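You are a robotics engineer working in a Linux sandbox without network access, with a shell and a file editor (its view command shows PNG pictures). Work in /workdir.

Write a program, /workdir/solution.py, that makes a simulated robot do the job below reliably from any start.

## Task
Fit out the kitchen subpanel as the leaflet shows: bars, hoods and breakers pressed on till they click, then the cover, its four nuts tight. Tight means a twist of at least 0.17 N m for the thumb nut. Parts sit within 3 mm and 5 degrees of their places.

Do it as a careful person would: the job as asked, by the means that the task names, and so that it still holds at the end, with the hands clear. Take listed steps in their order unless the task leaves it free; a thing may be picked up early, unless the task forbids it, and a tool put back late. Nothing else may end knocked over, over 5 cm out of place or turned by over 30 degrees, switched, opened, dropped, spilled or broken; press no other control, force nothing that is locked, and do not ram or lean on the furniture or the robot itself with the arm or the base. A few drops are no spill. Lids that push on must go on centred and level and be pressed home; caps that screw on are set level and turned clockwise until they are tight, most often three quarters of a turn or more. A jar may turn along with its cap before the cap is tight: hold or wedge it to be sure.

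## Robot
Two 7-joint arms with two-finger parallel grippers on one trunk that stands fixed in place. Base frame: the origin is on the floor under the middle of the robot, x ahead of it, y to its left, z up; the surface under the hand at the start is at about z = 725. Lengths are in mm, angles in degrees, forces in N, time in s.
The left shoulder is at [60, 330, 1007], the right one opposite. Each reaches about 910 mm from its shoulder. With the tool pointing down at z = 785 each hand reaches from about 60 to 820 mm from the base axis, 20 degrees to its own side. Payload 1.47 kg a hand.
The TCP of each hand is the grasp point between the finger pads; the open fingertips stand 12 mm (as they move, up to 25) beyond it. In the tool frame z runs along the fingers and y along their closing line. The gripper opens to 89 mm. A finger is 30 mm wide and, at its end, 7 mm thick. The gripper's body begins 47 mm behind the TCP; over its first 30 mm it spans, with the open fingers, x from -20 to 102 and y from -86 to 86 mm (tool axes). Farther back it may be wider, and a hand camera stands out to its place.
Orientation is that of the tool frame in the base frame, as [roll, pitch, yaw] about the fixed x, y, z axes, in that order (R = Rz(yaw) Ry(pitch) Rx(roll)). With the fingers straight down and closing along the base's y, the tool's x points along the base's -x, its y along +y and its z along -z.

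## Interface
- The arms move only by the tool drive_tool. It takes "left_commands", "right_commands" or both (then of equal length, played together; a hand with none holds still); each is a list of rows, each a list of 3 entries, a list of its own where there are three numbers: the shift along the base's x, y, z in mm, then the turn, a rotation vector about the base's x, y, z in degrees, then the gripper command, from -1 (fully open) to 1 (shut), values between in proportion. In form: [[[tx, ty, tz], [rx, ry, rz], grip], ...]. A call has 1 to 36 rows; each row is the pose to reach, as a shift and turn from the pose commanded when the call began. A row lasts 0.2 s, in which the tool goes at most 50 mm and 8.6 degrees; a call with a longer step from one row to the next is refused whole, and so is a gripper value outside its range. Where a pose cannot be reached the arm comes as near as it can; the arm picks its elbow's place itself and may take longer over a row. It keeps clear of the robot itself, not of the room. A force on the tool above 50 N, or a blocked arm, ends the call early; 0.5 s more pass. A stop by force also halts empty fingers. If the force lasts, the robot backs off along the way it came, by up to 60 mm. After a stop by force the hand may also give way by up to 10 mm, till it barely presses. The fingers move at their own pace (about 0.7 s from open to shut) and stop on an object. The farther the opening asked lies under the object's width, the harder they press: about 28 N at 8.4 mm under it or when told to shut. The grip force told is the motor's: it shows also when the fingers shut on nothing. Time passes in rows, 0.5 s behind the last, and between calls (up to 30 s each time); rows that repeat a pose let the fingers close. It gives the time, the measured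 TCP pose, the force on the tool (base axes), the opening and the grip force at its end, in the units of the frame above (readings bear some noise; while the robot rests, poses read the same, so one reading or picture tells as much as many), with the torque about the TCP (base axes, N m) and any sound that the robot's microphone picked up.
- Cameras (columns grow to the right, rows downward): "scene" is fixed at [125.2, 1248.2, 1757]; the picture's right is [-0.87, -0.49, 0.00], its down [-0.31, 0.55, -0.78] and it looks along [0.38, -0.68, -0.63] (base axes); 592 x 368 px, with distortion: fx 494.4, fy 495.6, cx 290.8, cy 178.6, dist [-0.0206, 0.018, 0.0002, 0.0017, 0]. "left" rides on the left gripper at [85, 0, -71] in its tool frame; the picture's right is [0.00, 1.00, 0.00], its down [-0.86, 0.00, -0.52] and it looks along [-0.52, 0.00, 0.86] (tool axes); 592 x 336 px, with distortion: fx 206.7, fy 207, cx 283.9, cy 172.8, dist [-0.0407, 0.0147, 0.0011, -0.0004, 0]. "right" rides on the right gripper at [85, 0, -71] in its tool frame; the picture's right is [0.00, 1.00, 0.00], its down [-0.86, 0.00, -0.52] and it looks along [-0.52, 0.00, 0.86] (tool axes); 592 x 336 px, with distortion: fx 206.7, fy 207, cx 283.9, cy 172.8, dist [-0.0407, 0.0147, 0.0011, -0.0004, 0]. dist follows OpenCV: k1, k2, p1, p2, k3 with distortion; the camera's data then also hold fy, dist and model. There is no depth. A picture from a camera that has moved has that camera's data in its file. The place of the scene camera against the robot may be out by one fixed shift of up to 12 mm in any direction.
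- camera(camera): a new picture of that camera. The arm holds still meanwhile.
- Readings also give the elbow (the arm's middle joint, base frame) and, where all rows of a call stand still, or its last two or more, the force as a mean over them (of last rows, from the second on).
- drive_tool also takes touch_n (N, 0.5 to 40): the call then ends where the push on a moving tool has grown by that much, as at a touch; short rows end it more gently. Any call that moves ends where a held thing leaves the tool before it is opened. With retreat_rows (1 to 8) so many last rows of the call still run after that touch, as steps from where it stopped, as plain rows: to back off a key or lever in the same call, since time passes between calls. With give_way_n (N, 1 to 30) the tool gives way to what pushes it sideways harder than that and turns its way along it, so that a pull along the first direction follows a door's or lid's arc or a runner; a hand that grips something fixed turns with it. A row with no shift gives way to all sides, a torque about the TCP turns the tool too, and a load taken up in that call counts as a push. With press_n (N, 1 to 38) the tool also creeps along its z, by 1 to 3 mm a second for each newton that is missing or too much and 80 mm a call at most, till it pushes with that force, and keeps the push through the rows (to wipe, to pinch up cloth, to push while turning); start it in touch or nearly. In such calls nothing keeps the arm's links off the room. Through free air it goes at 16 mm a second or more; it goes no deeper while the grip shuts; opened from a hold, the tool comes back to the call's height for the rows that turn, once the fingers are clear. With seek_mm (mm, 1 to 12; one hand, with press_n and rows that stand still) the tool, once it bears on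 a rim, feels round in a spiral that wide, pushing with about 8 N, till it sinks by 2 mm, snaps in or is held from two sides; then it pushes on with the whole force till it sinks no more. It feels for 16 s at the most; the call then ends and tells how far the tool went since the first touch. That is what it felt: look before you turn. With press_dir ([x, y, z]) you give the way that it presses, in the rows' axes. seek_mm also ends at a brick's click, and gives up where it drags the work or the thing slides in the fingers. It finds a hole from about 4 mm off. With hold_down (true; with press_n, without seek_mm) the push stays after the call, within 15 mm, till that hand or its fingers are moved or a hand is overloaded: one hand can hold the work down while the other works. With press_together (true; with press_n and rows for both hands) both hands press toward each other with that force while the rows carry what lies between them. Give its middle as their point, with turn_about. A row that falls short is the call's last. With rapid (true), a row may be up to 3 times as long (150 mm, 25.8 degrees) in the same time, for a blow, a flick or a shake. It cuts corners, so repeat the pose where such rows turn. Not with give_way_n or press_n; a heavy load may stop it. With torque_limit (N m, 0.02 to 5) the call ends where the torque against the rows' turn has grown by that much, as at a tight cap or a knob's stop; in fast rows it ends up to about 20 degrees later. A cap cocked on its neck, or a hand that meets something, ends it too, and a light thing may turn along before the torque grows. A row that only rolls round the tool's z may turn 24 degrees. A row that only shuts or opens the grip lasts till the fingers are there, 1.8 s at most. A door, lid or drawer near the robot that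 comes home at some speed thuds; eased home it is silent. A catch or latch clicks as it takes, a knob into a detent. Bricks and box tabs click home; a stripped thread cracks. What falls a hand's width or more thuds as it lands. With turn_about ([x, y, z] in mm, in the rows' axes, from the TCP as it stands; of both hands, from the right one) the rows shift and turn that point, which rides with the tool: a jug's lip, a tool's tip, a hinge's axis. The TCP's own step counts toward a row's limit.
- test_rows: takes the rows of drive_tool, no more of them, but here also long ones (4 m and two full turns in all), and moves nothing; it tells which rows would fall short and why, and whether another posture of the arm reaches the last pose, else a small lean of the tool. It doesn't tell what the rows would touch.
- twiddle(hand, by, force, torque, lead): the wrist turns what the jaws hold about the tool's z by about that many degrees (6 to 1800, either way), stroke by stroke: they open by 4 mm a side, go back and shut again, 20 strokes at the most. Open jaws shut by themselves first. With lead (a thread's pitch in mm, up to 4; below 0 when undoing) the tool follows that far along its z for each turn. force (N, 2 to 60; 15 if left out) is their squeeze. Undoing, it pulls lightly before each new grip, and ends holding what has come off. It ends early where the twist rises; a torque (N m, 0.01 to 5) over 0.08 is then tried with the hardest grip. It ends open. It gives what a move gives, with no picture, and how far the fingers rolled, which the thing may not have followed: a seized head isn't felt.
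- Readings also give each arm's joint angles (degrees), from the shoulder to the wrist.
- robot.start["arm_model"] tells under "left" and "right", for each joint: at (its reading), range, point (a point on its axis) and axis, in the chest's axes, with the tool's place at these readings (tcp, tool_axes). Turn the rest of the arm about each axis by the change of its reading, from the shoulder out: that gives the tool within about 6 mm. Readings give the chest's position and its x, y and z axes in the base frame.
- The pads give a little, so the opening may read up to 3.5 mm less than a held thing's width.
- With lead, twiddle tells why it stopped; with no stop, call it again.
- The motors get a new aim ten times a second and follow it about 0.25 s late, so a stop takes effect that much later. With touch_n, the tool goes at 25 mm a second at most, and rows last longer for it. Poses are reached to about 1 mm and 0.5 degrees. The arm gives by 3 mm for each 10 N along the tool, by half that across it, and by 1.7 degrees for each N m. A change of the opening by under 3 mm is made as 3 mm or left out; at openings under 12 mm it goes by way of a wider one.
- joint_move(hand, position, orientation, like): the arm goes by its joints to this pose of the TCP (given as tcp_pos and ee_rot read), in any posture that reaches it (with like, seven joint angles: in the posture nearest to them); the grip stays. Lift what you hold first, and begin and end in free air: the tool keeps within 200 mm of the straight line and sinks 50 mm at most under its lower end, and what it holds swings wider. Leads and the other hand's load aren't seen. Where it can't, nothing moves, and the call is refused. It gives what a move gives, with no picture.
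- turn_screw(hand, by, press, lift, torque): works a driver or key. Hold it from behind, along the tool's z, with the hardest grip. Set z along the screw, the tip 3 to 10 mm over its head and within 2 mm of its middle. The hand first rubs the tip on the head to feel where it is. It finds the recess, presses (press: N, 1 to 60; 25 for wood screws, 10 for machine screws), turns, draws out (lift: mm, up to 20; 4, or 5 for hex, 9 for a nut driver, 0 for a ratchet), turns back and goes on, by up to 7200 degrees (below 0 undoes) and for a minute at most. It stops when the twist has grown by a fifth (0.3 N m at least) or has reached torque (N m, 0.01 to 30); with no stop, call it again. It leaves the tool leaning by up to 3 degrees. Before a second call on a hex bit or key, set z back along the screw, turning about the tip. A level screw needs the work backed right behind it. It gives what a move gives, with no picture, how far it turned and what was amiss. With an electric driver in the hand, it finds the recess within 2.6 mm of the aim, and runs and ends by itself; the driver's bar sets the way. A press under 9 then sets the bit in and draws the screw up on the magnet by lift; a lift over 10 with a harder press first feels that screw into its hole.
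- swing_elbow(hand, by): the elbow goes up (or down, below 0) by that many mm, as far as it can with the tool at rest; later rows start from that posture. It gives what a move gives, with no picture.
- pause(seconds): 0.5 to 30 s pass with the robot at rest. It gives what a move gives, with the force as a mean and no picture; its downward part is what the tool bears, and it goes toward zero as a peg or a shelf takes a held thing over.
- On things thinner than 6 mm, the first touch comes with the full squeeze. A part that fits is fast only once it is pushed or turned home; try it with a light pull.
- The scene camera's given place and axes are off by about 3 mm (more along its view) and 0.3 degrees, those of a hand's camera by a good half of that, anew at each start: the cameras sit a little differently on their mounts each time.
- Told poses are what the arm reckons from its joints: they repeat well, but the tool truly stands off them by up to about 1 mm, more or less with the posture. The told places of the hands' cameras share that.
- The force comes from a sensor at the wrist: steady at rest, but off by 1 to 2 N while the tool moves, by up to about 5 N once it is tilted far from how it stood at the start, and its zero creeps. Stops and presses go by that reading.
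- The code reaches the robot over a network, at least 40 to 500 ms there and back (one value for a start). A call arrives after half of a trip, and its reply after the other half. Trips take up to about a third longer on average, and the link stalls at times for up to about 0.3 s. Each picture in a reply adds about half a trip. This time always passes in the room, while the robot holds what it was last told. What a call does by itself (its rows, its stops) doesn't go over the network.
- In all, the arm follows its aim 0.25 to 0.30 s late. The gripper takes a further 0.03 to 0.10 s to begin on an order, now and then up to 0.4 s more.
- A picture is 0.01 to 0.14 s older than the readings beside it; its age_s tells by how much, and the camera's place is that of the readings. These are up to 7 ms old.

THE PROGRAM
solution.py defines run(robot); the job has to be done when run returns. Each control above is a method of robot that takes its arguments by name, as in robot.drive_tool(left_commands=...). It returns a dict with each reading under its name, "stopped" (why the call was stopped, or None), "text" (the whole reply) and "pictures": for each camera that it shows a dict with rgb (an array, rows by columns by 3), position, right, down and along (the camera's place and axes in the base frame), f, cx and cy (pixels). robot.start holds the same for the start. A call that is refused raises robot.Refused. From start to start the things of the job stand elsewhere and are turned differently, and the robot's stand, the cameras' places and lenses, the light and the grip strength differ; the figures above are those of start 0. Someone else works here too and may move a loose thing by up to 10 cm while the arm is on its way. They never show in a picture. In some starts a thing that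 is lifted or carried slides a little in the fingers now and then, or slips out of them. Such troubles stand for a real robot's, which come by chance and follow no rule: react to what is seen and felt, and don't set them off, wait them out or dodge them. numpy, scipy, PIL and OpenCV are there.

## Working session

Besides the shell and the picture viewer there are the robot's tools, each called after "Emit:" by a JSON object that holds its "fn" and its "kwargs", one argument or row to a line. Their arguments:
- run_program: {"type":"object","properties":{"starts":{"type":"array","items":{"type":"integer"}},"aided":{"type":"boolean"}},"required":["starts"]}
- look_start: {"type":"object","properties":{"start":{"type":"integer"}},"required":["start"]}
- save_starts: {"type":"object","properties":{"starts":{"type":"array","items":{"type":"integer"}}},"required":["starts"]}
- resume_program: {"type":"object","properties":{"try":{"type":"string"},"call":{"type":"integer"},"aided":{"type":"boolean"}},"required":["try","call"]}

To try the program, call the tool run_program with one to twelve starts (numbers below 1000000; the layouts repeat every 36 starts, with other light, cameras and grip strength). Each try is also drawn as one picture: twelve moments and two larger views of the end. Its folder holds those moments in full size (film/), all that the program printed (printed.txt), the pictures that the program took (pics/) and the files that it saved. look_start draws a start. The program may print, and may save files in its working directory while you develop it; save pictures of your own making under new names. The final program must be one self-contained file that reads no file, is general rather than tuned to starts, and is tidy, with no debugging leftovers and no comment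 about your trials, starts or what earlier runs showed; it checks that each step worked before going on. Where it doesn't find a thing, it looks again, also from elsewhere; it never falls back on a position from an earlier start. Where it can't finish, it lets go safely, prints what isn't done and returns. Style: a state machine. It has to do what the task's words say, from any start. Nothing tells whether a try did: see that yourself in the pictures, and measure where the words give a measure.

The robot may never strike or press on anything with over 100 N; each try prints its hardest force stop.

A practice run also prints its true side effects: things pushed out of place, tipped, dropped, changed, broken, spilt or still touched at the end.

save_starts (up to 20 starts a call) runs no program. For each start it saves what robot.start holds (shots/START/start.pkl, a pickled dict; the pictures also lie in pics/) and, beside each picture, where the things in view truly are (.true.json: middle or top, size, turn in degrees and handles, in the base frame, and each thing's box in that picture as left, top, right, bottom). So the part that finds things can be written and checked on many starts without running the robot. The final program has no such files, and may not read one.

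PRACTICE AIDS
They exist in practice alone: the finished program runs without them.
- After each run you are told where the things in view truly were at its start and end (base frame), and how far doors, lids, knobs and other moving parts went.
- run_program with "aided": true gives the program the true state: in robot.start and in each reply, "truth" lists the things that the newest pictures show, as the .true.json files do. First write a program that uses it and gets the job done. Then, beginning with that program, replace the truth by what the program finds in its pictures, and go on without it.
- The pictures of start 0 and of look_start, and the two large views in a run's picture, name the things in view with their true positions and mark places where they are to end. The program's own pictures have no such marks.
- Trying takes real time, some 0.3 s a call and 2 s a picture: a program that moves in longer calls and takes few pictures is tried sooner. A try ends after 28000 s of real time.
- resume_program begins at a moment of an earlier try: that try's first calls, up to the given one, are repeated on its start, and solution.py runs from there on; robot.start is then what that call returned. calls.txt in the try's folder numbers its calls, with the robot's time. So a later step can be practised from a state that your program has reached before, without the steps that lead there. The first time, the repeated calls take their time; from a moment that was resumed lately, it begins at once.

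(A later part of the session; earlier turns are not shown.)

```bash
cd /workdir; ls; wc -l src/*; cat src/p1*.py src/p2*.py
```

```text
dev
lay
pics
runs
shots
solution.py
src
src_v1
src_v2
src_v3
start0
v
  181 src/p1.py
  310 src/p2.py
  431 src/p3.py
  229 src/p4.py
  310 src/p5.py
  465 src/p6.py
 1926 total
"""Fits out the kitchen subpanel as its leaflet shows.

Both hand cameras survey the bench and every thing is matched with a model of its shape. A state
machine then works through the leaflet: bars, hoods, breakers, cover, nuts. Parts that lie on their
side are righted by passing them from hand to hand, and the enclosure is pulled nearer where a seat
is out of reach. Lengths are in mm, angles in degrees, forces in N; poses are 4 x 4 matrices.
"""
import itertools
from dataclasses import dataclass, replace
from functools import cached_property

import cv2
import numpy as np
from scipy.spatial.transform import Rotation

BENCH = 725.0
WORK_AREA = np.array([[380.0, -520.0], [960.0, 880.0]])
HANDS = ("left", "right")
FULLY_OPEN = 88.8
X, Y, Z = np.eye(3)
inverse = np.linalg.inv
norm = np.linalg.norm


# ---------------------------------------------------------------- geometry

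def frame(turn=(0, 0, 0), at=(0, 0, 0)):
    """Poses from rotation vectors and positions; both may be stacks."""
    turn, at = np.broadcast_arrays(np.asarray(turn, float), np.asarray(at, float))
    pose = np.tile(np.eye(4), turn.shape[:-1] + (1, 1))
    matrices = Rotation.from_rotvec(turn.reshape(-1, 3).copy(), degrees=True).as_matrix()
    pose[..., :3, :3] = matrices.reshape(turn.shape + (3,))
    pose[..., :3, 3] = at
    return pose


def shift(at):
    return frame(at=at)


def raised(pose, height):
    return shift(np.multiply.outer(height, Z)) @ pose


def backed(tool, distance):
    return tool @ shift(np.multiply.outer(distance, -Z))


def spin(angle):
    return frame(np.multiply.outer(angle, Z))


def from_axes(x, z, at):
    pose = shift(at)
    pose[..., :3, :3] = np.stack(np.broadcast_arrays(x, np.cross(z, x), z), -1)
    return pose


def apply(pose, points):
    return np.asarray(points, float) @ pose[:3, :3].T + pose[:3, 3]


def turn_of(pose):
    return Rotation.from_matrix(pose[..., :3, :3]).as_rotvec(degrees=True)


def tilt_of(tool):
    """How far a tool leans from pointing straight down."""
    return np.degrees(np.arccos(np.clip(-tool[..., 2, 2], -1, 1)))


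def unit(vector):
    return vector / np.maximum(norm(vector, axis=-1, keepdims=True), 1e-9)


def heading(vector):
    return np.degrees(np.arctan2(vector[..., 1], vector[..., 0]))


def wrap(angle):
    return (angle + 180) % 360 - 180


def ramp(value, zero, one):
    return np.clip((value - zero) / (one - zero), 0, 1)


def grid(*ranges):
    return np.stack(np.meshgrid(*ranges, indexing="ij"), -1).reshape(-1, len(ranges)).astype(float)


def steps(reach, step):
    return np.arange(-(reach // step), reach // step + 1) * step


class Boxes:
    """A set of oriented boxes, for collisions and lines of sight."""

    CORNERS = grid((-1, 1), (-1, 1), (-1, 1))

    def __init__(self, poses=(), halves=()):
        self.poses = np.reshape(poses, (-1, 4, 4))
        self.halves = np.reshape(halves, (-1, 3))

    @classmethod
    def spanning(cls, spans):
        spans = np.array(spans, float)
        return cls(shift(spans.mean(2)), np.ptp(spans, axis=2) / 2)

    def __add__(self, other):
        return Boxes(np.concatenate([self.poses, other.poses]), np.concatenate([self.halves, other.halves]))

    def at(self, pose):
        return Boxes(pose @ self.poses, self.halves)

    def grown(self, margin):
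        return Boxes(self.poses, np.maximum(self.halves + margin, 0))

    def corners(self):
        offsets = (self.CORNERS * self.halves[:, None]) @ self.poses[:, :3, :3].swapaxes(1, 2)
        return offsets + self.poses[:, None, :3, 3]

    def lowest(self, poses):
        """Height of the lowest corner for each of the poses."""
        return (poses[..., 2, :3] @ self.corners().reshape(-1, 3).T).min(-1) + poses[..., 2, 3]

    def hide(self, eye, points):
        """Which of the points lie behind a box, seen from the eye."""
        local = inverse(self.poses).astype(np.float32)
        start = local[:, :3, :3] @ points.T.astype(np.float32) + local[:, :3, 3:]
        ray = (local[:, :3, :3] @ eye + local[:, :3, 3]).astype(np.float32)[..., None] - start
        ray[ray == 0] = 1e-6
        half = self.halves.astype(np.float32)[..., None]
        first, second = (-half - start) / ray, (half - start) / ray
        enter, leave = np.minimum(first, second).max(1), np.maximum(first, second).min(1)
        return ((leave > enter) & (leave > 0) & (enter < 1)).any(0)

    def gap(self, poses, other, enough=25.0, hopeless=-np.inf):
        """Distance to the other boxes for each of the poses, by separating axes; negative in a collision.

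        Beyond the last two bounds it is not worked out exactly.
        """
        poses = np.reshape(poses, (-1, 4, 4))
        result = np.full(len(poses), float(enough))
        into = inverse(other.poses)
        for box, half in zip(self.poses, self.halves):
            index = np.flatnonzero(result > hopeless)
            placed = poses[index] @ box
            centres = np.einsum("bij,nj->nbi", into[:, :3], placed[:, :, 3])
            n, b = np.nonzero((np.abs(centres) - other.halves).max(2) < norm(half) + enough)
            axes = (into[b, :3, :3] @ placed[n, :3, :3]).swapaxes(1, 2)
            fixed = np.broadcast_to(np.eye(3), axes.shape)
            lines = np.concatenate([axes, fixed, np.cross(axes[:, :, None], fixed[:, None]).reshape(-1, 9, 3)], 1)
            apart = (np.abs(lines @ centres[n, b, :, None]) - np.abs(lines) @ other.halves[b, :, None])[..., 0]
            apart -= np.abs(lines @ axes.swapaxes(1, 2)) @ half
            length = norm(lines, axis=2)
            np.minimum.at(result, index[n], np.where(length > 0.05, apart / (length + 1e-9), -np.inf).max(1))
        return result


def fingertip(opening):
    """How far the fingertips stand beyond the TCP."""
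    return np.sqrt(55 ** 2 - (opening / 2 - 9) ** 2) - 30


def gripper(opening, wide=None):
    """The hand's boxes in the tool frame; with `wide`, all that it sweeps as it opens that far."""
    wide = opening if wide is None else min(wide, FULLY_OPEN)
    inner, outer, tip, back = opening / 2, wide / 2, fingertip(opening), fingertip(wide)
    spans = [((-26, 26), (-50, 50), (-85, -47)), ((-38, 38), (-51, 51), (-150, -85)),
             ((-57, -38), (-22, 22), (-133, -84)), ((70, 106), (-16, 16), (-97, -59)),
             ((30, 80), (-8, 8), (-128, -82)), ((-50, 50), (-50, 50), (-200, -150)),
             ((-100, 100), (-100, 100), (-300, -205))]
    for side in (1, -1):
        spans += [((-15, 15), (side * inner, side * (outer + 7.5)), (back - 40, tip)),
                  ((-12, 12), (side * (inner + 7), side * (outer + 13)), (back - 40, tip - 11)),
                  ((-18, 18), (side * (inner + 2), side * (outer + 22)), (-50, tip - 37)),
                  ((-12, 12), (side * (inner + 2), side * min(outer + 43, 87)), (-85, tip - 54))]
    return Boxes.spanning(spans[::-1])


# ---------------------------------------------------------------- the things of the job

COLOURS = ("black", "grey", "dull", "metal", "green", "yellow", "brass", "blue", "red", "wood")
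UPRIGHT, UPSIDE_DOWN = (0, 0, 0), (180, 0, 0)
X_DOWN, X_UP, Y_UP, Y_DOWN = (0, 90, 0), (0, -90, 0), (90, 0, 0), (-90, 0, 0)


@dataclass
class Solid:
    """A box or an upright cylinder. `edges` tells which of its edges show well: all, upper, top or none."""
    x: tuple
    y: tuple
    z: tuple
    colour: str = None
    edges: str = "all"
    weight: float = 1.0
    round: bool = False

    @property
    def span(self):
        return np.sort(np.array([self.x, self.y, self.z], float))

    @property
    def flat(self):
        return np.ptp(self.z) < 0.5

    def holds(self, points):
        low, high = self.span.T
        inside = ((points > low) & (points < high)).all(1)
        if self.round:
            inside &= norm(points[:, :2] - (low + high)[:2] / 2, axis=1) < (high - low)[0] / 2
        return inside


@dataclass
class Pinch:
    """Two faces to hold a thing by: their axis, their places on it, and points to aim the fingertips at.

    lean: how far the hand may lean while it fits the thing, if the pinch serves for that.
    """
    axis: int
    span: tuple
    aims: list
    lean: float = -1


@dataclass
class Grasp:
    """The tool's pose in a thing's frame, and the thing's width between the fingers."""
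    pose: np.ndarray
    width: float
    cost: float = 0.0
    fits: bool = False


def about(middle, half):
    return middle - half, middle + half


def peg(x, y, radius, z, colour=None, edges="top", weight=1.0):
    return Solid(about(x, radius), about(y, radius), z, colour, edges, weight, True)


def cells(low, high, step):
    count = max(1, round((high - low) / step))
    return low + (np.arange(count) + 0.5) * (high - low) / count


class Shape:
    """A model of solids with its origin in the middle of its foot.

    rests: the turns in which it can lie; symmetry: how often it repeats round its z; colour: its main
    colour; push: the height at which fingertips press it home, and their opening; match: the share
    of its area that has to show the right colour.
    """

    DIRECTIONS = np.stack([np.cos(2.39996 * np.arange(120)), np.sin(2.39996 * np.arange(120)), np.zeros(120)], 1)
    DIRECTIONS[:, 2] = np.tan(np.arcsin(cells(-1, 1, 2 / 120)))
    DIRECTIONS /= norm(DIRECTIONS, axis=1)[:, None]

    def __init__(self, name, colour, solids, step, rests=(UPRIGHT,), symmetry=1, pinches=(), push=None, match=0.65):
        self.name, self.colour, self.solids, self.step = name, colour, solids, step
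        self.symmetry, self.pinches, self.push, self.match = symmetry, pinches, push, match
        bodies = [solid for solid in solids if not solid.flat]
        self.boxes = Boxes.spanning([solid.span for solid in bodies])
        self.tints = [COLOURS.index(solid.colour or "metal") for solid in bodies]
        slimming = [np.ptp(solid.x) * 0.11 * solid.round * (X + Y) + 0.15 for solid in bodies]
        self.cores = self.boxes.grown(-np.array(slimming))
        spans = np.array([solid.span for solid in solids if solid.colour])
        self.bounds = Boxes.spanning([np.stack([spans[..., 0].min(0), spans[..., 1].max(0)], 1)])
        self.middle = self.bounds.poses[0, :3, 3]
        self.radius = norm(self.bounds.halves)
        self.small, self.large = self.radius < 30, self.radius > 100
        self.rests = frame(rests) @ shift(-self.middle)
        self.rests[:, 2, 3] += BENCH - Boxes.spanning(spans).lowest(self.rests)
        self.turns = spin(np.arange(symmetry) * 360 / symmetry)

    def holds(self, points):
        return np.any([solid.holds(points) for solid in self.solids], 0)

    def settled(self, pose):
        """The pose with the shape resting on the bench."""
        rests = (self.rests[:, None] @ self.turns).reshape(-1, 4, 4)
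        rest = rests[(rests[:, 2, :3] @ pose[2, :3]).argmax()]
        turn = pose @ inverse(rest)
        angle = heading(turn[:2, 0] + turn[1::-1, 1] * (1, -1))
        return frame(angle * Z, apply(pose, self.middle) * (X + Y)) @ rest

    def joined(self, part, at):
        """This shape with a part fitted at a place."""
        solids = [replace(solid, x=at[0] + solid.span[0], y=at[1] + solid.span[1], z=at[2] + solid.span[2])
                  for solid in part.solids]
        return Shape(self.name, part.colour if part.large else self.colour, self.solids + solids, self.step)

    @cached_property
    def grasps(self):
        """The ways to hold it, from all sides of each pinch."""
        grasps = []
        for pinch in self.pinches:
            width, across = np.ptp(pinch.span), np.eye(3)[pinch.axis]
            first = from_axes(np.cross(across, np.roll(across, 1)), np.roll(across, 1), (0, 0, 0))
            turns = frame(np.multiply.outer(np.arange(0, 360, 15), across)) @ first
            poses = np.array([shift(aim + across * (np.mean(pinch.span) - across @ aim)) @ backed(turns @ spin(flip), back)
                              for aim in pinch.aims for flip in (0, 180)
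                              for back in fingertip(width) - np.array([-4, 0, 4, 7])]).reshape(-1, 4, 4)
            pads = [grid(steps(14, 2), [side * (width / 2 - 1.5)], fingertip(width) - np.arange(1.5, 32, 2))
                    for side in (1, -1)]
            for pose in poses[gripper(width + 3, width + 14).gap(poses, self.boxes) > 1.2]:
                touching = [pad[self.holds(apply(pose, pad))] for pad in pads]
                area = 4 * min(map(len, touching))
                if area >= 48:
                    lever = norm((apply(inverse(pose), self.middle) - touching[0].mean(0))[[0, 2]])
                    cost = 250 / area + lever / 25 + abs(touching[0][:, 0].mean()) / 10
                    grasps.append(Grasp(pose, width, cost, tilt_of(pose) < pinch.lean + 0.5))
        return grasps

    @cached_property
    def skin(self):
        """Samples of the surface: points, normals, colours, and their area as seen from each direction."""
        rows = []
        for solid in filter(lambda solid: solid.colour, self.solids):
            span = solid.span
            size = np.ptp(span, axis=1)
            step = min(self.step, np.sort(size)[1] / 2) if solid.weight > 1 else self.step
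            tail = solid.weight, COLOURS.index(solid.colour)
            for axis, side in itertools.product(range(3), (0, 1)):
                if (solid.flat and (axis, side) != (2, 1)) or (solid.round and axis < 2):
                    continue
                points = grid(*[span[k, side:side + 1] if k == axis else cells(*span[k], step) for k in range(3)])
                normal, area = np.eye(3)[axis] * (2 * side - 1), size.prod() / size[axis] / len(points)
                rows += [(*point, *normal, area, *tail) for point in points[solid.holds(points - 0.01 * normal)]]
            if solid.round and not solid.flat:
                wall = grid(cells(0, 2 * np.pi, 2 * step / size[0]), cells(*span[2], step))
                for angle, z in wall:
                    normal = np.array([np.cos(angle), np.sin(angle), 0])
                    point = span.mean(1) * (X + Y) + normal * size[0] / 2 + z * Z
                    rows.append((*point, *normal, np.pi * size[0] * size[2] / len(wall), *tail))
        rows = np.array(rows, np.float32)
        rows = rows[~self.holds(rows[:, :3] + 0.05 * rows[:, 3:6])]
        points, normals = rows[:, :3], rows[:, 3:6]
        visible = np.array([~self.cores.hide(1e4 * direction, points) | (normals @ direction < 0.15)
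                            for direction in self.DIRECTIONS])
        return points, normals, rows[:, 8], visible * rows[:, 6] * rows[:, 7]

    @cached_property
    def edges(self):
        """Samples of the edges: points and directions."""
        points, directions, step = [], [], self.step / 2
        for solid in filter(lambda solid: solid.edges != "none", self.solids):
            span = solid.span
            if solid.round:
                radius = np.ptp(solid.x) / 2
                angle = cells(0, 2 * np.pi, min(0.5, step / radius))
                out = np.stack([np.cos(angle), np.sin(angle), 0 * angle], 1)
                for z in span[2] if solid.edges == "all" else span[2, 1:]:
                    points.append(span.mean(1) * (X + Y) + radius * out + z * Z)
                    directions.append(np.cross(Z, out))
                continue
            for axis, ends in itertools.product(range(3), itertools.product((0, 1), (0, 1))):
                across = [k for k in range(3) if k != axis]
                top = axis < 2 and ends[1]
                wanted = top or solid.edges == "all" or (solid.edges == "upper" and axis == 2)
                if not wanted or (solid.flat and not top) or np.ptp(span[axis]) < 4:
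                    continue
                line = np.tile(cells(span[axis, 0] + 0.7, span[axis, 1] - 0.7, step)[:, None], 3)
                line[:, across] = span[across, ends]
                probes = Boxes.CORNERS[::2, :2] @ np.eye(3)[across] * 0.3
                line = line[solid.flat | (sum(self.holds(line + probe) for probe in probes) % 2 == 1)]
                points.append(line)
                directions.append(np.tile(np.eye(3)[axis], (len(line), 1)))
        return np.concatenate(points), np.concatenate(directions)

    @cached_property
    def edges_seen(self):
        """Which samples of the edges show from each direction."""
        return np.array([~self.cores.hide(1e4 * direction, self.edges[0]) for direction in self.DIRECTIONS])


def breaker(name, colour, width, controls):
    side = about(0, width / 2)
    solids = [Solid(side, (-38, 38), (0, 46), colour), Solid(side, (-22, 22), (46, 58), colour), *controls]
    pinches = [Pinch(1, (-22, 22), [(x, 0, 52) for x in (0, -5, 5)], 30), Pinch(1, (-38, 38), [(0, 0, 14), (0, 0, 28)]),
               Pinch(0, side, [(0, 0, 34)]), Pinch(2, (0, 46), [(0, -40, 0), (0, 40, 0)])]
    return Shape(name, colour, solids, 6, (UPRIGHT, X_UP, X_DOWN, Y_UP, Y_DOWN), 1, pinches, (46, 54))


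def bar(name, colour, length, screws):
    half = length / 2
    solids = [Solid((-half, half), (-9, 9), (0, 14), colour), Solid((4 - half, half - 4), (-5, 5), (14, 21), "metal")]
    solids += [peg(x, 0, 2.9, (21, 22)) for x in cells(5 - half, half - 5, (length - 10) / screws)]
    solids += [Solid((6 - half, half - 6), (-4, 4), (21, 21.3), None, "none")]
    middle, ends = [(x, 0, 7) for x in (0, -12, 12)], [(x, 0, 7) for x in (8 - half, half - 8)]
    pinches = [Pinch(1, (-9, 9), middle, 15), Pinch(1, (-9, 9), ends), Pinch(1, (-5, 5), [(0, 0, 15.5)], 0),
               Pinch(2, (0, 22), middle[:1] + ends)] + [Pinch(0, (-half, half), [(0, 0, 7)])] * (length < 76)
    return Shape(name, colour, solids, 4, (UPRIGHT, Y_UP), 2, pinches, (22, 0), 0.45)


def enclosure():
    solids = [Solid((-157.3, 157.3), (-102.3, 102.3), (0, 3), "black", "none"),
              Solid((-130, 128), (-80, 10), (3, 15.5), "black", "none"),
              Solid((-100, 125), (-23, -3), (15.5, 17), "red", "none", 3)]
    for side in (1, -1):
        solids += [Solid((-160, 160), (side * 102.3, side * 105), (0, 65), "dull", "upper"),
                   Solid((side * 157.3, side * 160), (-102.3, 102.3), (0, 65), "dull", "upper")]
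    for x, y in STUDS:
        a, b = np.sign([x, y])
        solids += [Solid((a * 130, a * 157.3), (b * 74.5, b * 102.3), (62, 65), "grey", "top"), peg(x, y, 3, (65, 77.5))]
    for x, y in LUGS:
        solids += [Solid(about(x, 11), about(y, 11), (3, 35.5), "black", "none"),
                   Solid(about(x, 8), about(y, 8), (35.5, 50.5), "grey", "top")]
    for x, half, pins in POSTS:
        solids += [Solid(about(x, half), about(53, 9), (3, 34), "black", "top"),
                   peg(x - pins, 53, 3, (34, 43)), peg(x + pins, 53, 3, (34, 43))]
    solids += [Solid((-77.9, 125.3), about(y, 2.4), (3, 26), "dull", "top") for y in (7.7, -77.7)]
    solids += [Solid(about(slot(k), 0.8), about(-12.5, 8), (17, 31), "red", "top") for k in range(1, 9)]
    return Shape("enclosure", "black", solids, 12)


def cover():
    solids = [Solid((-160, 160), y, (0, 2), "grey", "top") for y in ((-105, -58.5), (-11.4, 105))]
    solids += [Solid(x, (-58.5, -11.4), (0, 2), "grey", "top") for x in ((-160, -79.6), (126.8, 160))]
    solids += [Solid((-35, 35), (4.1, 18.1), (2, 28), "black", "none", 2), Solid((-75, 75), (60, 80), (2, 2.2))]
    solids += [peg(x, y, 3.6, (2, 2.1)) for x, y in STUDS]
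    pinches = [Pinch(1, (4.1, 18.1), [(0, 0, 10)], 15), Pinch(0, (-35, 35), [(0, 11.1, 10)], 15)]
    return Shape("cover", "grey", solids, 12, pinches=pinches)


def slot(number):
    return -65.0 + 25.4 * (number - 1)


STUDS = [(-143, -88), (143, 88), (143, -88), (-143, 88)]
LUGS = [(-116, -11), (-116, -59)]
POSTS = [(-55, 50, 35), (65, 36, 22)]
LABEL = Solid((-9, 9), (-20, -11), (58, 58.2), "grey", "top", 2)
ENCLOSURE, COVER = enclosure(), cover()
LEAFLET = Shape("leaflet", "grey", [Solid((-211, 211), (0, 3), (0, 302), "grey"),
                                    Solid((-211, 211), (3, 150), (0, 302), None, "none")], 16, [(-30, 0, 0)], match=0.1)
NEUTRAL_BAR, GROUND_BAR = bar("neutral bar", "grey", 100, 8), bar("ground bar", "green", 72, 6)
SINGLE = breaker("single breaker", "black", 24.7, [Solid((-6, 6), (-9, -1), (58, 67), "blue", "all", 4), LABEL])
DOUBLE = breaker("double breaker", "black", 50.1, [Solid((-19, 19), (-9, -1), (58, 67), "red", "all", 4), LABEL])
GROUND_FAULT = breaker("ground fault breaker", "grey", 24.7, [
    Solid((-6, 6), (-9, -1), (58, 67), "black", "all", 4), Solid((-6.5, 6.5), (8, 17), (58, 60.5), "yellow", "top", 4)])
BREAKERS = SINGLE, DOUBLE, GROUND_FAULT
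HOOD = Shape("hood", "yellow", [Solid((-11.5, 11.5), (-11.5, 11.5), (0, 19), "yellow")], 4, (UPRIGHT, X_UP, UPSIDE_DOWN), 4,
             [Pinch(1, (-11.5, 11.5), [(x, 0, 10) for x in (0, -7, 7)], 15), Pinch(1, (-11.5, 11.5), grid([0, -7, 7], [0], [3, 16])),
              Pinch(2, (0, 19), [(0, 0, 0)])], (19, 0))
NUT = Shape("nut", "brass", [peg(0, 0, 11.55, (6, 16), "brass", "all"), peg(0, 0, 7, (0, 6), "brass", "all"),
                             peg(0, 0, 3.2, (16, 16.1)), peg(0, 0, 3.2, (-0.1, 0))],
            3, (UPRIGHT, (0, -50, 0), X_UP, UPSIDE_DOWN), 12,
            [Pinch(1, (-12, 12), [(0, 0, 11)], 0), Pinch(1, (-12, 12), grid([-10, -3.5, 3.5, 10], [0], [6, 10, 16])),
             Pinch(2, (0, 16), [(0, 0, 0)])])

# The leaflet's steps: each part with the place of its foot in the enclosure.
STEPS = [
    [(NEUTRAL_BAR, (POSTS[0][0], 53, 34)), (GROUND_BAR, (POSTS[1][0], 53, 34))],
    [(HOOD, (x, y, 35.5)) for x, y in LUGS],
    [(DOUBLE, (slot(1.5), -35, 16))],
    [(GROUND_FAULT, (slot(k), -35, 16)) for k in (3, 6)],
    [(SINGLE, (slot(k), -35, 16)) for k in (4, 5, 7, 8)],
    [(COVER, (0, 0, 63.5))],
    [(NUT, (x, y, 65.5)) for x, y in STUDS],
]


@dataclass(eq=False)
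class Thing:
    """A thing of the job, with its pose while that is known. It is astray if it has fallen onto other things."""
    shape: Shape
    pose: np.ndarray = None
    astray: bool = False

    @property
    def middle(self):
        return apply(self.pose, self.shape.middle)

    @property
    def rests(self):
        """The poses in which to put it down. A stray is only turned a little toward the nearest rest."""
        if not self.astray:
            return self.shape.rests
        turn = turn_of(self.shape.settled(self.pose) @ inverse(self.pose))
        pose = frame([unit(turn) * min(norm(turn), 30)]) @ shift(-self.middle) @ self.pose
        return raised(pose, BENCH - self.shape.bounds.lowest(pose))


def boxes_of(things, kind="boxes"):
    return sum((getattr(thing.shape, kind).at(thing.pose) for thing in things if thing.pose is not None), Boxes())
```

```bash
cd /workdir; cat src/p3*.py
```

```text
# ---------------------------------------------------------------- seeing

CELL = 3.0
CELLS = np.stack(np.meshgrid(*[np.arange(*span, CELL) for span in WORK_AREA.T], BENCH, indexing="ij"), -1)[:, :, 0]
LYING = (5, 5, 1, 0.05, 0.05, 5)
CAMERA_PLAY = (2, 2, 1, 0.05, 0.05, 0.05)


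def sample(image, pixels):
    pixels = np.ascontiguousarray(pixels, np.float32)
    return cv2.remap(image, pixels, None, cv2.INTER_LINEAR)


class View:
    """One picture, freed of distortion. `wood` is the bench's warmth of colour in this camera, if known."""

    def __init__(self, picture, offset, hands, wood=None):
        lens = np.array([[picture["f"], 0, picture["cx"]], [0, picture["fy"], picture["cy"]], [0, 0, 1]])
        axes = Rotation.from_matrix(np.array([picture["right"], picture["down"], picture["along"]]).T).as_matrix()
        self.size = picture["rgb"].shape[1::-1]
        maps = cv2.initUndistortRectifyMap(lens, np.array(picture["dist"]), None, lens, self.size, cv2.CV_32FC1)
        rgb = cv2.remap(picture["rgb"].astype(np.float32), *maps, cv2.INTER_CUBIC, borderMode=cv2.BORDER_REPLICATE)
        self.rgb = cv2.GaussianBlur(np.maximum(rgb, 0), (0, 0), 0.7)
        self.eye = np.array(picture["position"]) + offset
        self.matrix = lens @ np.c_[axes.T, -axes.T @ self.eye]
        self.hands, self.wood = hands, wood

    def project(self, points):
        """Pixels of the points; those behind the camera land outside the picture."""
        homogeneous = points @ self.matrix[:, :3].T + self.matrix[:, 3]
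        depth = homogeneous[..., 2:]
        return np.where(depth > 5, homogeneous[..., :2] / np.maximum(depth, 5), -1e3)

    def shows(self, points, border=6):
        pixels = self.project(points)
        return ((pixels > border) & (pixels < np.subtract(self.size, border))).all(-1)

    def free_of(self, boxes):
        """A mask of the pixels that neither these boxes nor the hands cover."""
        mask = np.ones(self.size[::-1], np.float32)
        for corners in (boxes.grown(1) + self.hands).corners():
            points = np.linspace(corners[:, None], corners[None], 5).reshape(-1, 3)
            points = points[points @ self.matrix[2, :3] + self.matrix[2, 3] > 20]
            if len(points) > 2:
                cv2.fillConvexPoly(mask, cv2.convexHull(self.project(points).round().astype(np.int32)), 0)
        return mask

    @cached_property
    def bench(self):
        """The colour of the bench, which sets the white balance and the exposure."""
        points = grid(np.arange(430, 950, 6), np.arange(-380, 720, 6), [BENCH])
        rgb = sample(self.rgb, self.project(points[self.shows(points)])[None, :30000])[0] + 5
        warmth = np.log(rgb[:, 0] / rgb[:, 2])
        wood = np.percentile(warmth, 80) if self.wood is None else self.wood
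        return np.median(rgb[np.argsort(np.abs(warmth - wood))[:max(50, (np.abs(warmth - wood) < 0.12).sum())]], 0) - 5

    @cached_property
    def colours(self):
        """For each of COLOURS, how well each pixel fits it, from -1 to 1."""
        red, light, blue = np.log(self.rgb / self.bench + 0.04).transpose(2, 0, 1)
        red, blue = red - light, blue - light
        cool, tinted = blue - red, ramp(red, -0.3, -0.45)
        dull = ramp(cool, 0.12, 0.32) * (1 - tinted)
        gold = ramp(blue, -0.12, -0.28) * ramp(red, -0.22, -0.1) * ramp(red, 0.45, 0.3)
        vivid = ramp(blue - 0.3 * light, -0.45, -0.7)
        fits = dict(black=ramp(light, -0.3, -0.55) * ramp(cool, 0.0, 0.2) * (1 - tinted),
                    grey=dull * ramp(light, -0.8, -0.45), dull=dull, metal=np.maximum(dull, ramp(light, 0.05, 0.25)),
                    green=ramp(red, -0.14, -0.3) * ramp(blue + 0.3 * red, 0.2, 0.05) * ramp(blue - red / 2, -0.12, 0.0),
                    yellow=gold * (0.55 + 0.45 * vivid), brass=gold * (1 - 0.45 * vivid),
                    blue=ramp(cool, 0.55, 0.8) * ramp(blue, 0.3, 0.45), red=ramp(red, 0.1, 0.35) * ramp(light, -0.1, -0.35),
                    wood=ramp(np.abs(cool + 0.02), 0.25, 0.15) * ramp(red, -0.2, -0.12))
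        return 2 * np.stack([fits[colour] for colour in COLOURS]).astype(np.float32) - 1

    @cached_property
    def slopes(self):
        """The structure tensor of the picture, and a gain that evens out dark and light."""
        dx, dy = (cv2.Sobel(self.rgb, cv2.CV_32F, *order) / 8 for order in ((1, 0), (0, 1)))
        gain = 7 / np.sqrt(cv2.GaussianBlur(self.rgb.mean(2), (0, 0), 2) + 12)
        return np.stack([(dx * dx).sum(2), 2 * (dx * dy).sum(2), (dy * dy).sum(2), gain], -1)

    def contrast(self, pixels, normals):
        """Strength of the picture's edges across the normals at pixels[..., n, :], and the gain there."""
        xx, xy, yy, gain = np.moveaxis(sample(self.slopes, pixels), -1, 0)
        x, y = normals.T.astype(np.float32)
        return np.sqrt(np.maximum(xx * x * x + xy * x * y + yy * y * y, 0)), gain


def varied(pose, pivot, axes, moves):
    """The pose after each of the moves: a shift along the axes and a turn about them through the pivot."""
    return frame(moves[..., 3:] @ axes.T, pivot + moves[..., :3] @ axes.T) @ shift(-pivot) @ pose


def level_moves(reach, step, angles):
    return grid(steps(reach, step), steps(reach, step), [0], [0], [0], angles)


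class Matcher:
    """Finds poses in which a shape covers pixels of its own colours, leaving out what other things cover."""

    def __init__(self, views, others):
        self.views, self.others, self.masks = views, others, {}

    def free(self, view):
        if view not in self.masks:
            self.masks[view] = np.pad(view.free_of(self.others)[1:-1, 1:-1], 1)
        return self.masks[view]

    def best_views(self, point, most=4):
        views = [view for view in self.views if view.shows(point, -20) and not view.hands.hide(view.eye, point[None])[0]]
        return sorted(views, key=lambda view: norm(view.eye - point))[:most] or self.views[-1:]

    def score(self, shape, poses, views):
        """For each pose: the area that fits less the area that doesn't, the area seen, and the whole area."""
        points, normals, colours, areas = shape.skin
        total = np.zeros((3, len(poses)))
        points4 = np.c_[points, np.ones(len(points), np.float32)].T
        for view in views:
            width, height = view.size
            eyes = np.einsum("nji,nj->ni", poses[:, :3, :3], view.eye - poses[:, :3, 3]).astype(np.float32)
            facing = np.maximum(eyes @ normals.T - (normals * points).sum(1), 0)
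            facing /= np.sqrt((eyes ** 2).sum(1)[:, None] - 2 * eyes @ points.T + (points ** 2).sum(1))
            weights = facing * areas[((eyes - shape.middle) @ Shape.DIRECTIONS.T).argmax(1)]
            u, v, depth = ((view.matrix @ poses).astype(np.float32) @ points4).swapaxes(0, 1)
            u, v = np.clip(u / np.maximum(depth, 5), 0, width), np.clip(v / np.maximum(depth, 5), 0, height - 1)
            seen = weights * cv2.remap(self.free(view), u, v, cv2.INTER_LINEAR)
            fits = cv2.remap(view.colours.reshape(-1, width), u, v + colours * height, cv2.INTER_LINEAR)
            total += (seen * fits).sum(1), seen.sum(1), weights.sum(1)
        return total / len(views)

    def climb(self, shape, pose, views, step):
        for _ in range(12):
            moves = level_moves(step, step, steps(1, 1) * np.degrees(step / max(shape.radius, 25)))
            poses = varied(pose, apply(pose, shape.middle), np.eye(3), moves)
            best = self.score(shape, poses, views)[0].argmax()
            pose, step = poses[best], step if moves[best].any() else step / 2
            if step < 0.7:
                break
        return pose

    def guesses(self, shape, spot, views):
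        """For each way of lying, the poses near a spot that fit the colours best."""
        step = max(shape.radius / 9, 3)
        for number, rest in enumerate(shape.rests):
            angles = np.arange(0, 360 / (1 if number else shape.symmetry), 15)
            poses = frame(np.multiply.outer(angles, Z), np.append(spot[:2], 0)) @ rest
            poses = (shift(level_moves(step, step, [0])[:, None, :3]) @ poses).reshape(-1, 4, 4)
            gains = self.score(shape, poses, views)[0]
            first = poses[gains.argmax()]
            unlike = norm(turn_of(poses @ inverse(first)), axis=1) > 100
            yield self.climb(shape, first, views, step)
            if unlike.any():
                yield self.climb(shape, poses[unlike][gains[unlike].argmax()], views, step)

    def recognise(self, shape, spot):
        """The pose near a spot that fits colours and edges best, with its merit; (0, None) if none does."""
        views = self.best_views(np.append(spot[:2], BENCH + 15))
        poses = np.array(list(self.guesses(shape, spot, views)))
        gain, seen, whole = self.score(shape, poses, views)
        share, best = (gain + seen) / 2 / np.maximum(seen, 0.4 * whole), (0, None)
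        promise = np.sqrt(whole) * (share - min(shape.match, 0.65 if shape is NUT else 0.35))
        blockers = self.others.grown(-0.5)
        for k in np.flatnonzero((share > shape.match) & (promise > 0.65 * promise.max())):
            tries = level_moves(9, 1.5, steps(1, 1)) if shape.large else None
            pose, met = align(shape, poses[k], views, blockers, LYING, tries=tries)
            if met > 0.2 and not shape.large:
                met = 0.3 * met + 0.7 * np.mean([align(shape, pose, [view], blockers, CAMERA_PLAY)[1] for view in views])
            merit = promise[k] * met * (np.exp(2 * self.shading(pose, views)) if shape is HOOD else 1)
            if merit > best[0] and (met > 0.4 or shape is LEAFLET):
                best = merit, self.right_way_round(shape, shape.settled(pose), views)
        return best

    def right_way_round(self, shape, pose, views, doubt=0.0):
        """A breaker's outline is the same from both ends: the colours of its controls tell which is which."""
        if shape not in BREAKERS:
            return pose
        poses = pose @ spin([0, 180])
        return poses[(self.score(shape, poses, views)[0] - (0, doubt)).argmax()]

    @staticmethod
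    def shading(pose, views):
        """How well a hood in this pose has its open end dark and its other faces bright."""
        outward = np.r_[-np.eye(3)[::-1], np.eye(3)]
        faces, normals = apply(pose, HOOD.middle + outward * HOOD.bounds.halves), outward @ pose[:3, :3].T
        fit = weight = 0
        for view in views:
            light = sample(view.rgb[..., 1], view.project(np.r_[faces, apply(pose, HOOD.skin[0] * 0.85 + Z)])[None])[0]
            darkness = 0.45 + 0.2 * normals[:, 2] - light[:6] / (np.percentile(light, 90) + 1)
            facing = ramp((unit(view.eye - faces) * normals).sum(1), 0.2, 0.6) * view.shows(faces) * (0.15 + normals[:, 2])
            fit += facing @ (np.clip(darkness, -0.15, 0.15) * np.where(outward[:, 2] < 0, 1, -1))
            weight += facing.sum()
        return fit / (weight + 0.3)

    def plan_view(self, colour, height):
        """A map of the work area, seen from above: how much of each cell at that height has the colour."""
        fits = seen = 0
        for view in self.views:
            points = CELLS + height * Z
            steepness = ramp(norm(points - view.eye, axis=2) / (view.eye[2] - BENCH), 2.4, 1.2)
            weights = sample(self.free(view), view.project(points)) * steepness
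            fits, seen = fits + weights * sample(view.colours[COLOURS.index(colour)], view.project(points)), seen + weights
        return (fits + seen) / (2 * seen + 0.2)

    @cached_property
    def on_bench(self):
        return (self.plan_view("wood", 0) > 0.5).mean(0) > 0.1

    def spots(self, shape, count):
        """Places on the bench where the shape's main colour gathers."""
        fits = self.plan_view(shape.colour, min(2 * shape.bounds.halves.min(), 25)) * self.on_bench
        blur = shape.radius / 3 / CELL
        fits = cv2.GaussianBlur(fits, (0, 0), blur) - cv2.GaussianBlur(fits, (0, 0), 4 * blur) * (not shape.large)
        spots = []
        while len(spots) < count and fits.max() > 0.02:
            spots.append(CELLS.reshape(-1, 3)[fits.argmax()])
            fits[norm(CELLS - spots[-1], axis=2) < max(shape.radius * 0.8, 20)] = 0
        return spots


def align(model, pose, views, blockers, spread, axes=np.eye(3), tries=None):
    """Lays a model's edges on those in the views; gives the pose and the share of edges that were met.

    spread: how far the pose may be off, along and about the axes; tries: moves to compare first.
    """
    pivot, move, start, share = apply(pose, model.middle), np.zeros(6), pose, 0.0

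    def visible(pose):
        points, directions = model.edges
        points, directions = apply(pose, points), directions @ pose[:3, :3].T
        for view in views:
            along = view.project(points + directions) - view.project(points)
            index = np.flatnonzero(view.shows(points) & (norm(along, axis=1) > 0.25))
            index = index[~(blockers + view.hands + model.cores.at(pose)).hide(view.eye, points[index])]
            if len(index):
                yield view, index, along[index, ::-1] * (1, -1) / norm(along[index], axis=1)[:, None]

    if tries is not None:
        poses, merit = varied(pose, pivot, axes, tries), np.zeros(len(tries))
        for view, index, normals in visible(pose):
            points = model.edges[0][index] @ poses[:, :3, :3].swapaxes(1, 2) + poses[:, None, :3, 3]
            contrast = np.multiply(*view.contrast(view.project(points), normals))
            merit += (contrast / (contrast + 5)).sum(1)
        best = (merit * (1 - 0.02 * norm(tries / spread, axis=1))).argmax()
        move, start = tries[best], poses[best]
    for reach in (3, 2, 1.5, 1.5):
        rows, offsets = [], np.arange(-reach - 0.5, reach + 0.6, 0.5)
        for view, index, normals in visible(start):
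            points = apply(start, model.edges[0][index])
            pixels = view.project(points)
            along = normals[:, ::-1] * (1, -1)
            across = pixels + offsets[:, None, None] * normals
            profile, gain = np.mean([view.contrast(across + k * along, normals) for k in (-1, 0, 1)], 0)
            profile *= gain.mean(0)
            before, middle, after = profile[:-2], profile[1:-1], profile[2:]
            merit = ((middle >= before) & (middle > after)) * np.sqrt(middle) * np.exp(-(offsets[1:-1, None] / reach) ** 2)
            peak = merit.argmax(0), np.arange(len(index))
            bend = np.minimum(before[peak] - 2 * middle[peak] + after[peak], -1e-6)
            error = offsets[1:-1][peak[0]] + np.clip((before[peak] - after[peak]) / bend, -1, 1) / 4
            pull = np.stack([((view.project(points + axis / 10) - pixels) * normals).sum(1) * 10 for axis in np.eye(3)], 1)
            jacobian = np.c_[pull @ axes, np.radians(np.cross(points - apply(start, model.middle), pull) @ axes)]
            rows.append(np.c_[jacobian, error, ramp(middle[peak], 1.5, 8) * (merit[peak] > 0)])
        if not rows:
            return pose, 0.0
        rows, change, prior = np.concatenate(rows), np.zeros(6), 1 / np.square(spread)
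        jacobian, error, trust = rows[:, :6], rows[:, 6], rows[:, 7]
        for _ in range(4):
            weights = trust / (1 + ((jacobian @ change - error) / (reach / 4)) ** 2) / 1.5
            change = np.linalg.solve(jacobian.T @ (jacobian * weights[:, None]) + np.diag(prior),
                                     jacobian.T @ (weights * error) - prior * move)
        move = move + change
        start = varied(pose, pivot, axes, move)
        share = np.mean((np.abs(jacobian @ change - error) < 0.7) * ramp(trust, 0, 0.3))
    return start, share


def detect(missing, known, views):
    """Gives a pose to those of the missing things that the views show beside the known ones."""
    large = sorted((thing for thing in missing if thing.shape.large), key=lambda thing: -thing.shape.match)
    for group in [[thing] for thing in large] + [[thing for thing in missing if thing not in large]]:
        for _ in range(5):
            wanted = [thing for thing in group if thing.pose is None]
            matcher, candidates = Matcher(views, boxes_of(known + missing)), []
            for shape in dict.fromkeys(thing.shape for thing in wanted):
                alike = sum(thing.shape.colour == shape.colour for thing in wanted)
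                found = [matcher.recognise(shape, spot) for spot in matcher.spots(shape, alike + 3)]
                candidates += [(merit, shape, pose) for merit, pose in found if merit]
            taken, waiting = [], set()
            for _, shape, pose in sorted(candidates, key=lambda entry: -entry[0]):
                open_ones = [thing for thing in wanted if thing.shape is shape and thing.pose is None]
                if not open_ones or shape in waiting:
                    continue
                gap = shape.boxes.gap(pose, boxes_of(taken))[0]
                if gap > 8 and shape.boxes.gap(pose, boxes_of(known + missing))[0] > -8:
                    open_ones[0].pose = pose
                    taken.append(open_ones[0])
                elif -12 < gap <= 8:
                    waiting.add(shape)
            if not taken:
                break


class Backdrop:
    """What a view shows beyond the known things: their depth, the colours they don't explain, and the edges."""

    def __init__(self, view, things):
        self.view = view
        self.rays = grid(*map(np.arange, view.size[::-1]), [1])[:, [1, 0, 2]].reshape(*view.size[::-1], 3)
        self.rays = self.rays @ inverse(view.matrix[:, :3]).T
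        self.depth = ((view.eye[2] - BENCH) / np.maximum(-self.rays[..., 2], 0.05)).astype(np.float32)
        tint = np.full(self.depth.shape, COLOURS.index("wood"))
        boxes = boxes_of(things)
        for pose, half, corners, colour in zip(boxes.poses, boxes.halves, boxes.corners(),
                                               [colour for thing in things for colour in thing.shape.tints]):
            pixels = np.clip(view.project(corners), 0, view.size).astype(int)
            window = tuple(slice(low, high + 1) for low, high in zip(pixels.min(0), pixels.max(0)))[::-1]
            start, rays = (view.eye - pose[:3, 3]) @ pose[:3, :3], self.rays[window] @ pose[:3, :3] + 1e-9
            enter, leave = (-start - half * np.sign(rays)) / rays, (-start + half * np.sign(rays)) / rays
            hit = (enter.max(2) < leave.min(2)) & (enter.max(2) < self.depth[window])
            self.depth[window][hit], tint[window][hit] = enter.max(2)[hit], colour
        self.depth *= view.free_of(Boxes())
        expected = [cv2.dilate((tint == k).astype(np.float32), np.ones((7, 7))) for k in range(len(COLOURS))]
        explained = ramp((expected * (view.colours + 1)).max(0), 0.4, 1.2)
        xx, xy, yy, gain = np.moveaxis(view.slopes, -1, 0)
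        strength = ramp(np.sqrt(xx + yy) * gain, 1.5, 6)
        self.colours = np.minimum(view.colours, np.maximum(view.colours, 0) * (1 - explained)).astype(np.float32)
        self.colours[COLOURS.index("black")] -= ramp(np.sqrt(xx + yy) * gain, 5, 10) / 2
        edges = np.stack([xx - yy, xy], -1) * (strength / (xx + yy + 1e-3))[..., None]
        self.edges = {blur: cv2.GaussianBlur(edges.astype(np.float32), (0, 0), blur) for blur in (3, 1.5, 0.5)}

    def project(self, poses, points):
        """Pixels of the points for each pose, and whether they lie in front of the known things."""
        u, v, depth = ((self.view.matrix @ poses).astype(np.float32) @ np.c_[points, np.ones(len(points))].T.astype(np.float32)).swapaxes(0, 1)
        pixels = np.stack([u, v], -1) / np.maximum(depth, 5)[..., None]
        return pixels, (depth > 5) & (cv2.remap(self.depth, pixels, None, cv2.INTER_NEAREST) > depth - 2)

    def merit(self, shape, poses, blur):
        """How much of the shape's colours and edges the view bears out in each pose."""
        points, normals, colours, areas = shape.skin
        eyes = np.einsum("nji,nj->ni", poses[:, :3, :3], self.view.eye - poses[:, :3, 3])
        sides = ((eyes - shape.middle) @ Shape.DIRECTIONS.T).argmax(1)
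        weights = np.maximum(unit(eyes - shape.middle) @ normals.T, 0) * areas[sides]
        pixels, seen = self.project(poses, points)
        pixels[..., 1] += colours * self.view.size[1]
        fits = (sample(self.colours.reshape(-1, self.view.size[0]), pixels) * seen * weights).sum(1) / weights.sum(1)
        points, directions = (part[::2] for part in shape.edges)
        pixels, seen = self.project(poses, points)
        x, y = np.moveaxis(self.project(poses, points + directions)[0] - pixels, -1, 0)
        found, shown = sample(self.edges[blur], pixels), shape.edges_seen[sides, ::2]
        met = (found[..., 0] * (y * y - x * x) - found[..., 1] * 2 * x * y) / (x * x + y * y + 0.05)
        return fits + 2 * (met * seen * shown).sum(1) / shown.sum(1)


def stray_spots(backdrops, colour, size):
    """Points over the bench at which several views show a patch of the colour that no known thing explains."""
    points, maps = [], [backdrop.colours[COLOURS.index(colour)] for backdrop in backdrops]
    for backdrop, fits in zip(backdrops, maps):
        _, _, stats, centres = cv2.connectedComponentsWithStats(((fits > 0.3) & (backdrop.depth > 0)).astype(np.uint8))
        for u, v in centres[1:][stats[1:, cv2.CC_STAT_AREA] > 8].round().astype(int):
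            ray, eye = backdrop.rays[v, u], backdrop.view.eye
            points.append(eye + np.outer((eye[2] - BENCH - np.arange(4, 130, 2)) / max(-ray[2], 0.3), ray))
    points = np.reshape(points, (-1, 3))
    points = points[((points[:, :2] > WORK_AREA[0]) & (points[:, :2] < WORK_AREA[1])).all(1)]
    votes = np.zeros(len(points))
    for backdrop, fits in zip(backdrops, maps) if len(points) else ():
        pixels, seen = backdrop.project(shift(points[:30000]), [0 * Z])
        near = ramp(norm(points - backdrop.view.eye, axis=1), 400, 200)
        votes += near * (sample(cv2.GaussianBlur(np.maximum(fits, -0.3), (0, 0), size / 3), pixels) * seen)[:, 0]
    spots = []
    while len(spots) < 3 and votes.max(initial=0) > 0.25:
        spots.append(points[votes.argmax()])
        votes[norm(points - spots[-1], axis=1) < max(2 * size, 25)] = 0
    return spots


def find_stray(shape, backdrops, obstacles):
    """The likeliest pose of a part that fell onto other things and lies there at any angle, with its merit."""
    random, best = np.random.default_rng(0), (0, None)
    points, _, colours, _ = shape.skin
    colours = np.where(colours == COLOURS.index("metal"), COLOURS.index("grey"), colours)
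    for colour in set(colours.astype(int)) - {COLOURS.index("black")}:
        patch = points[colours == colour]
        size = norm(patch.std(0))
        for spot in stray_spots(backdrops, COLOURS[colour], size):
            near = [backdrop for backdrop in backdrops if backdrop.project(shift([spot]), [0 * Z])[1].all()]
            near = sorted(near, key=lambda backdrop: norm(backdrop.view.eye - spot))[:5]

            def merits(poses, blur):
                flat = poses.reshape(-1, 4, 4)
                merit = sum(backdrop.merit(shape, flat, blur) for backdrop in near) / (len(near) + 1)
                merit -= ramp(shape.bounds.lowest(flat), BENCH, BENCH - 20)
                if blur < 1:
                    merit -= ramp(shape.boxes.gap(flat, obstacles, 1), 0, -15) + ((flat[:, 2] @ [*shape.middle, 1]) - spot[2]) / 60
                return merit.reshape(poses.shape[:-2])

            turns = Rotation.random(4000, random).as_rotvec(degrees=True) * (0.06 if shape is COVER else 1)
            poses = frame(turns, spot + random.normal(0, size / 4, (4000, 3))) @ spin(random.uniform(0, 360, 4000))
            poses = poses @ shift(-patch.mean(0))
            poses = poses[np.argsort(-merits(poses, 3))]
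            stages = [(60, 3, 20), (20, 3, 10)] * (shape is COVER) + [(100, 3, 5), (40, 1.5, 2.5), (10, 0.5, 1.5), (3, 0.5, 0.8)]
            for count, blur, reach in stages:
                poses = poses[:count]
                for _ in range(5):
                    moves = random.normal(0, reach, (len(poses), 1200 // len(poses), 6)) * np.repeat([0.6, 40 / shape.radius], 3)
                    moves[:, 0] = 0
                    tries = poses[:, None] @ frame(moves[..., 3:], shape.middle + moves[..., :3]) @ shift(-shape.middle)
                    merit = merits(tries, blur)
                    poses, merit = tries[np.arange(len(poses)), merit.argmax(1)], merit.max(1)
                merit -= ramp(shape.boxes.gap(poses, obstacles, 1), -3, -15) / 2
                poses, merit = poses[np.argsort(-merit)], merit.max()
            best = max(best, (merit, poses[0]), key=lambda entry: entry[0])
    return best


class OpenFingers:
    """The outline of the open fingers in the tool frame, which shows where a hand's camera truly sits."""

    LINES = np.array([[(15, 46.3, 10.15), (15, 50.3, 10.15)], [(10, 44.4, 10.15), (-10, 44.4, 10.15)],
                      [(-14.27, 44.4, 4.5), (-14.27, 44.4, -21.5)], [(15, 52.05, 8.5), (15, 52.05, -0.5)],
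                      [(15, 52.56, -5.5), (15, 53.11, -20.5)]])
    LINES = np.concatenate([LINES, LINES * (1, -1, 1)])
    WAYS = LINES[:, 1] - LINES[:, 0]
    edges = np.linspace(LINES[:, 0], LINES[:, 1], 8).reshape(-1, 3), np.tile(WAYS / norm(WAYS, axis=1)[:, None], (8, 1))
    middle, cores = np.zeros(3), Boxes()

    @classmethod
    def camera_offset(cls, picture, tool):
        tries = grid(steps(5, 1), steps(4, 1), steps(5, 1), [0], [0], [0])
        view = View(picture, np.zeros(3), Boxes())
        pose, _ = align(cls, tool, [view], Boxes(), (3, 3, 3, 0.01, 0.01, 0.01), tool[:3, :3], tries)
        return (inverse(pose) @ tool)[:3, 3]
```

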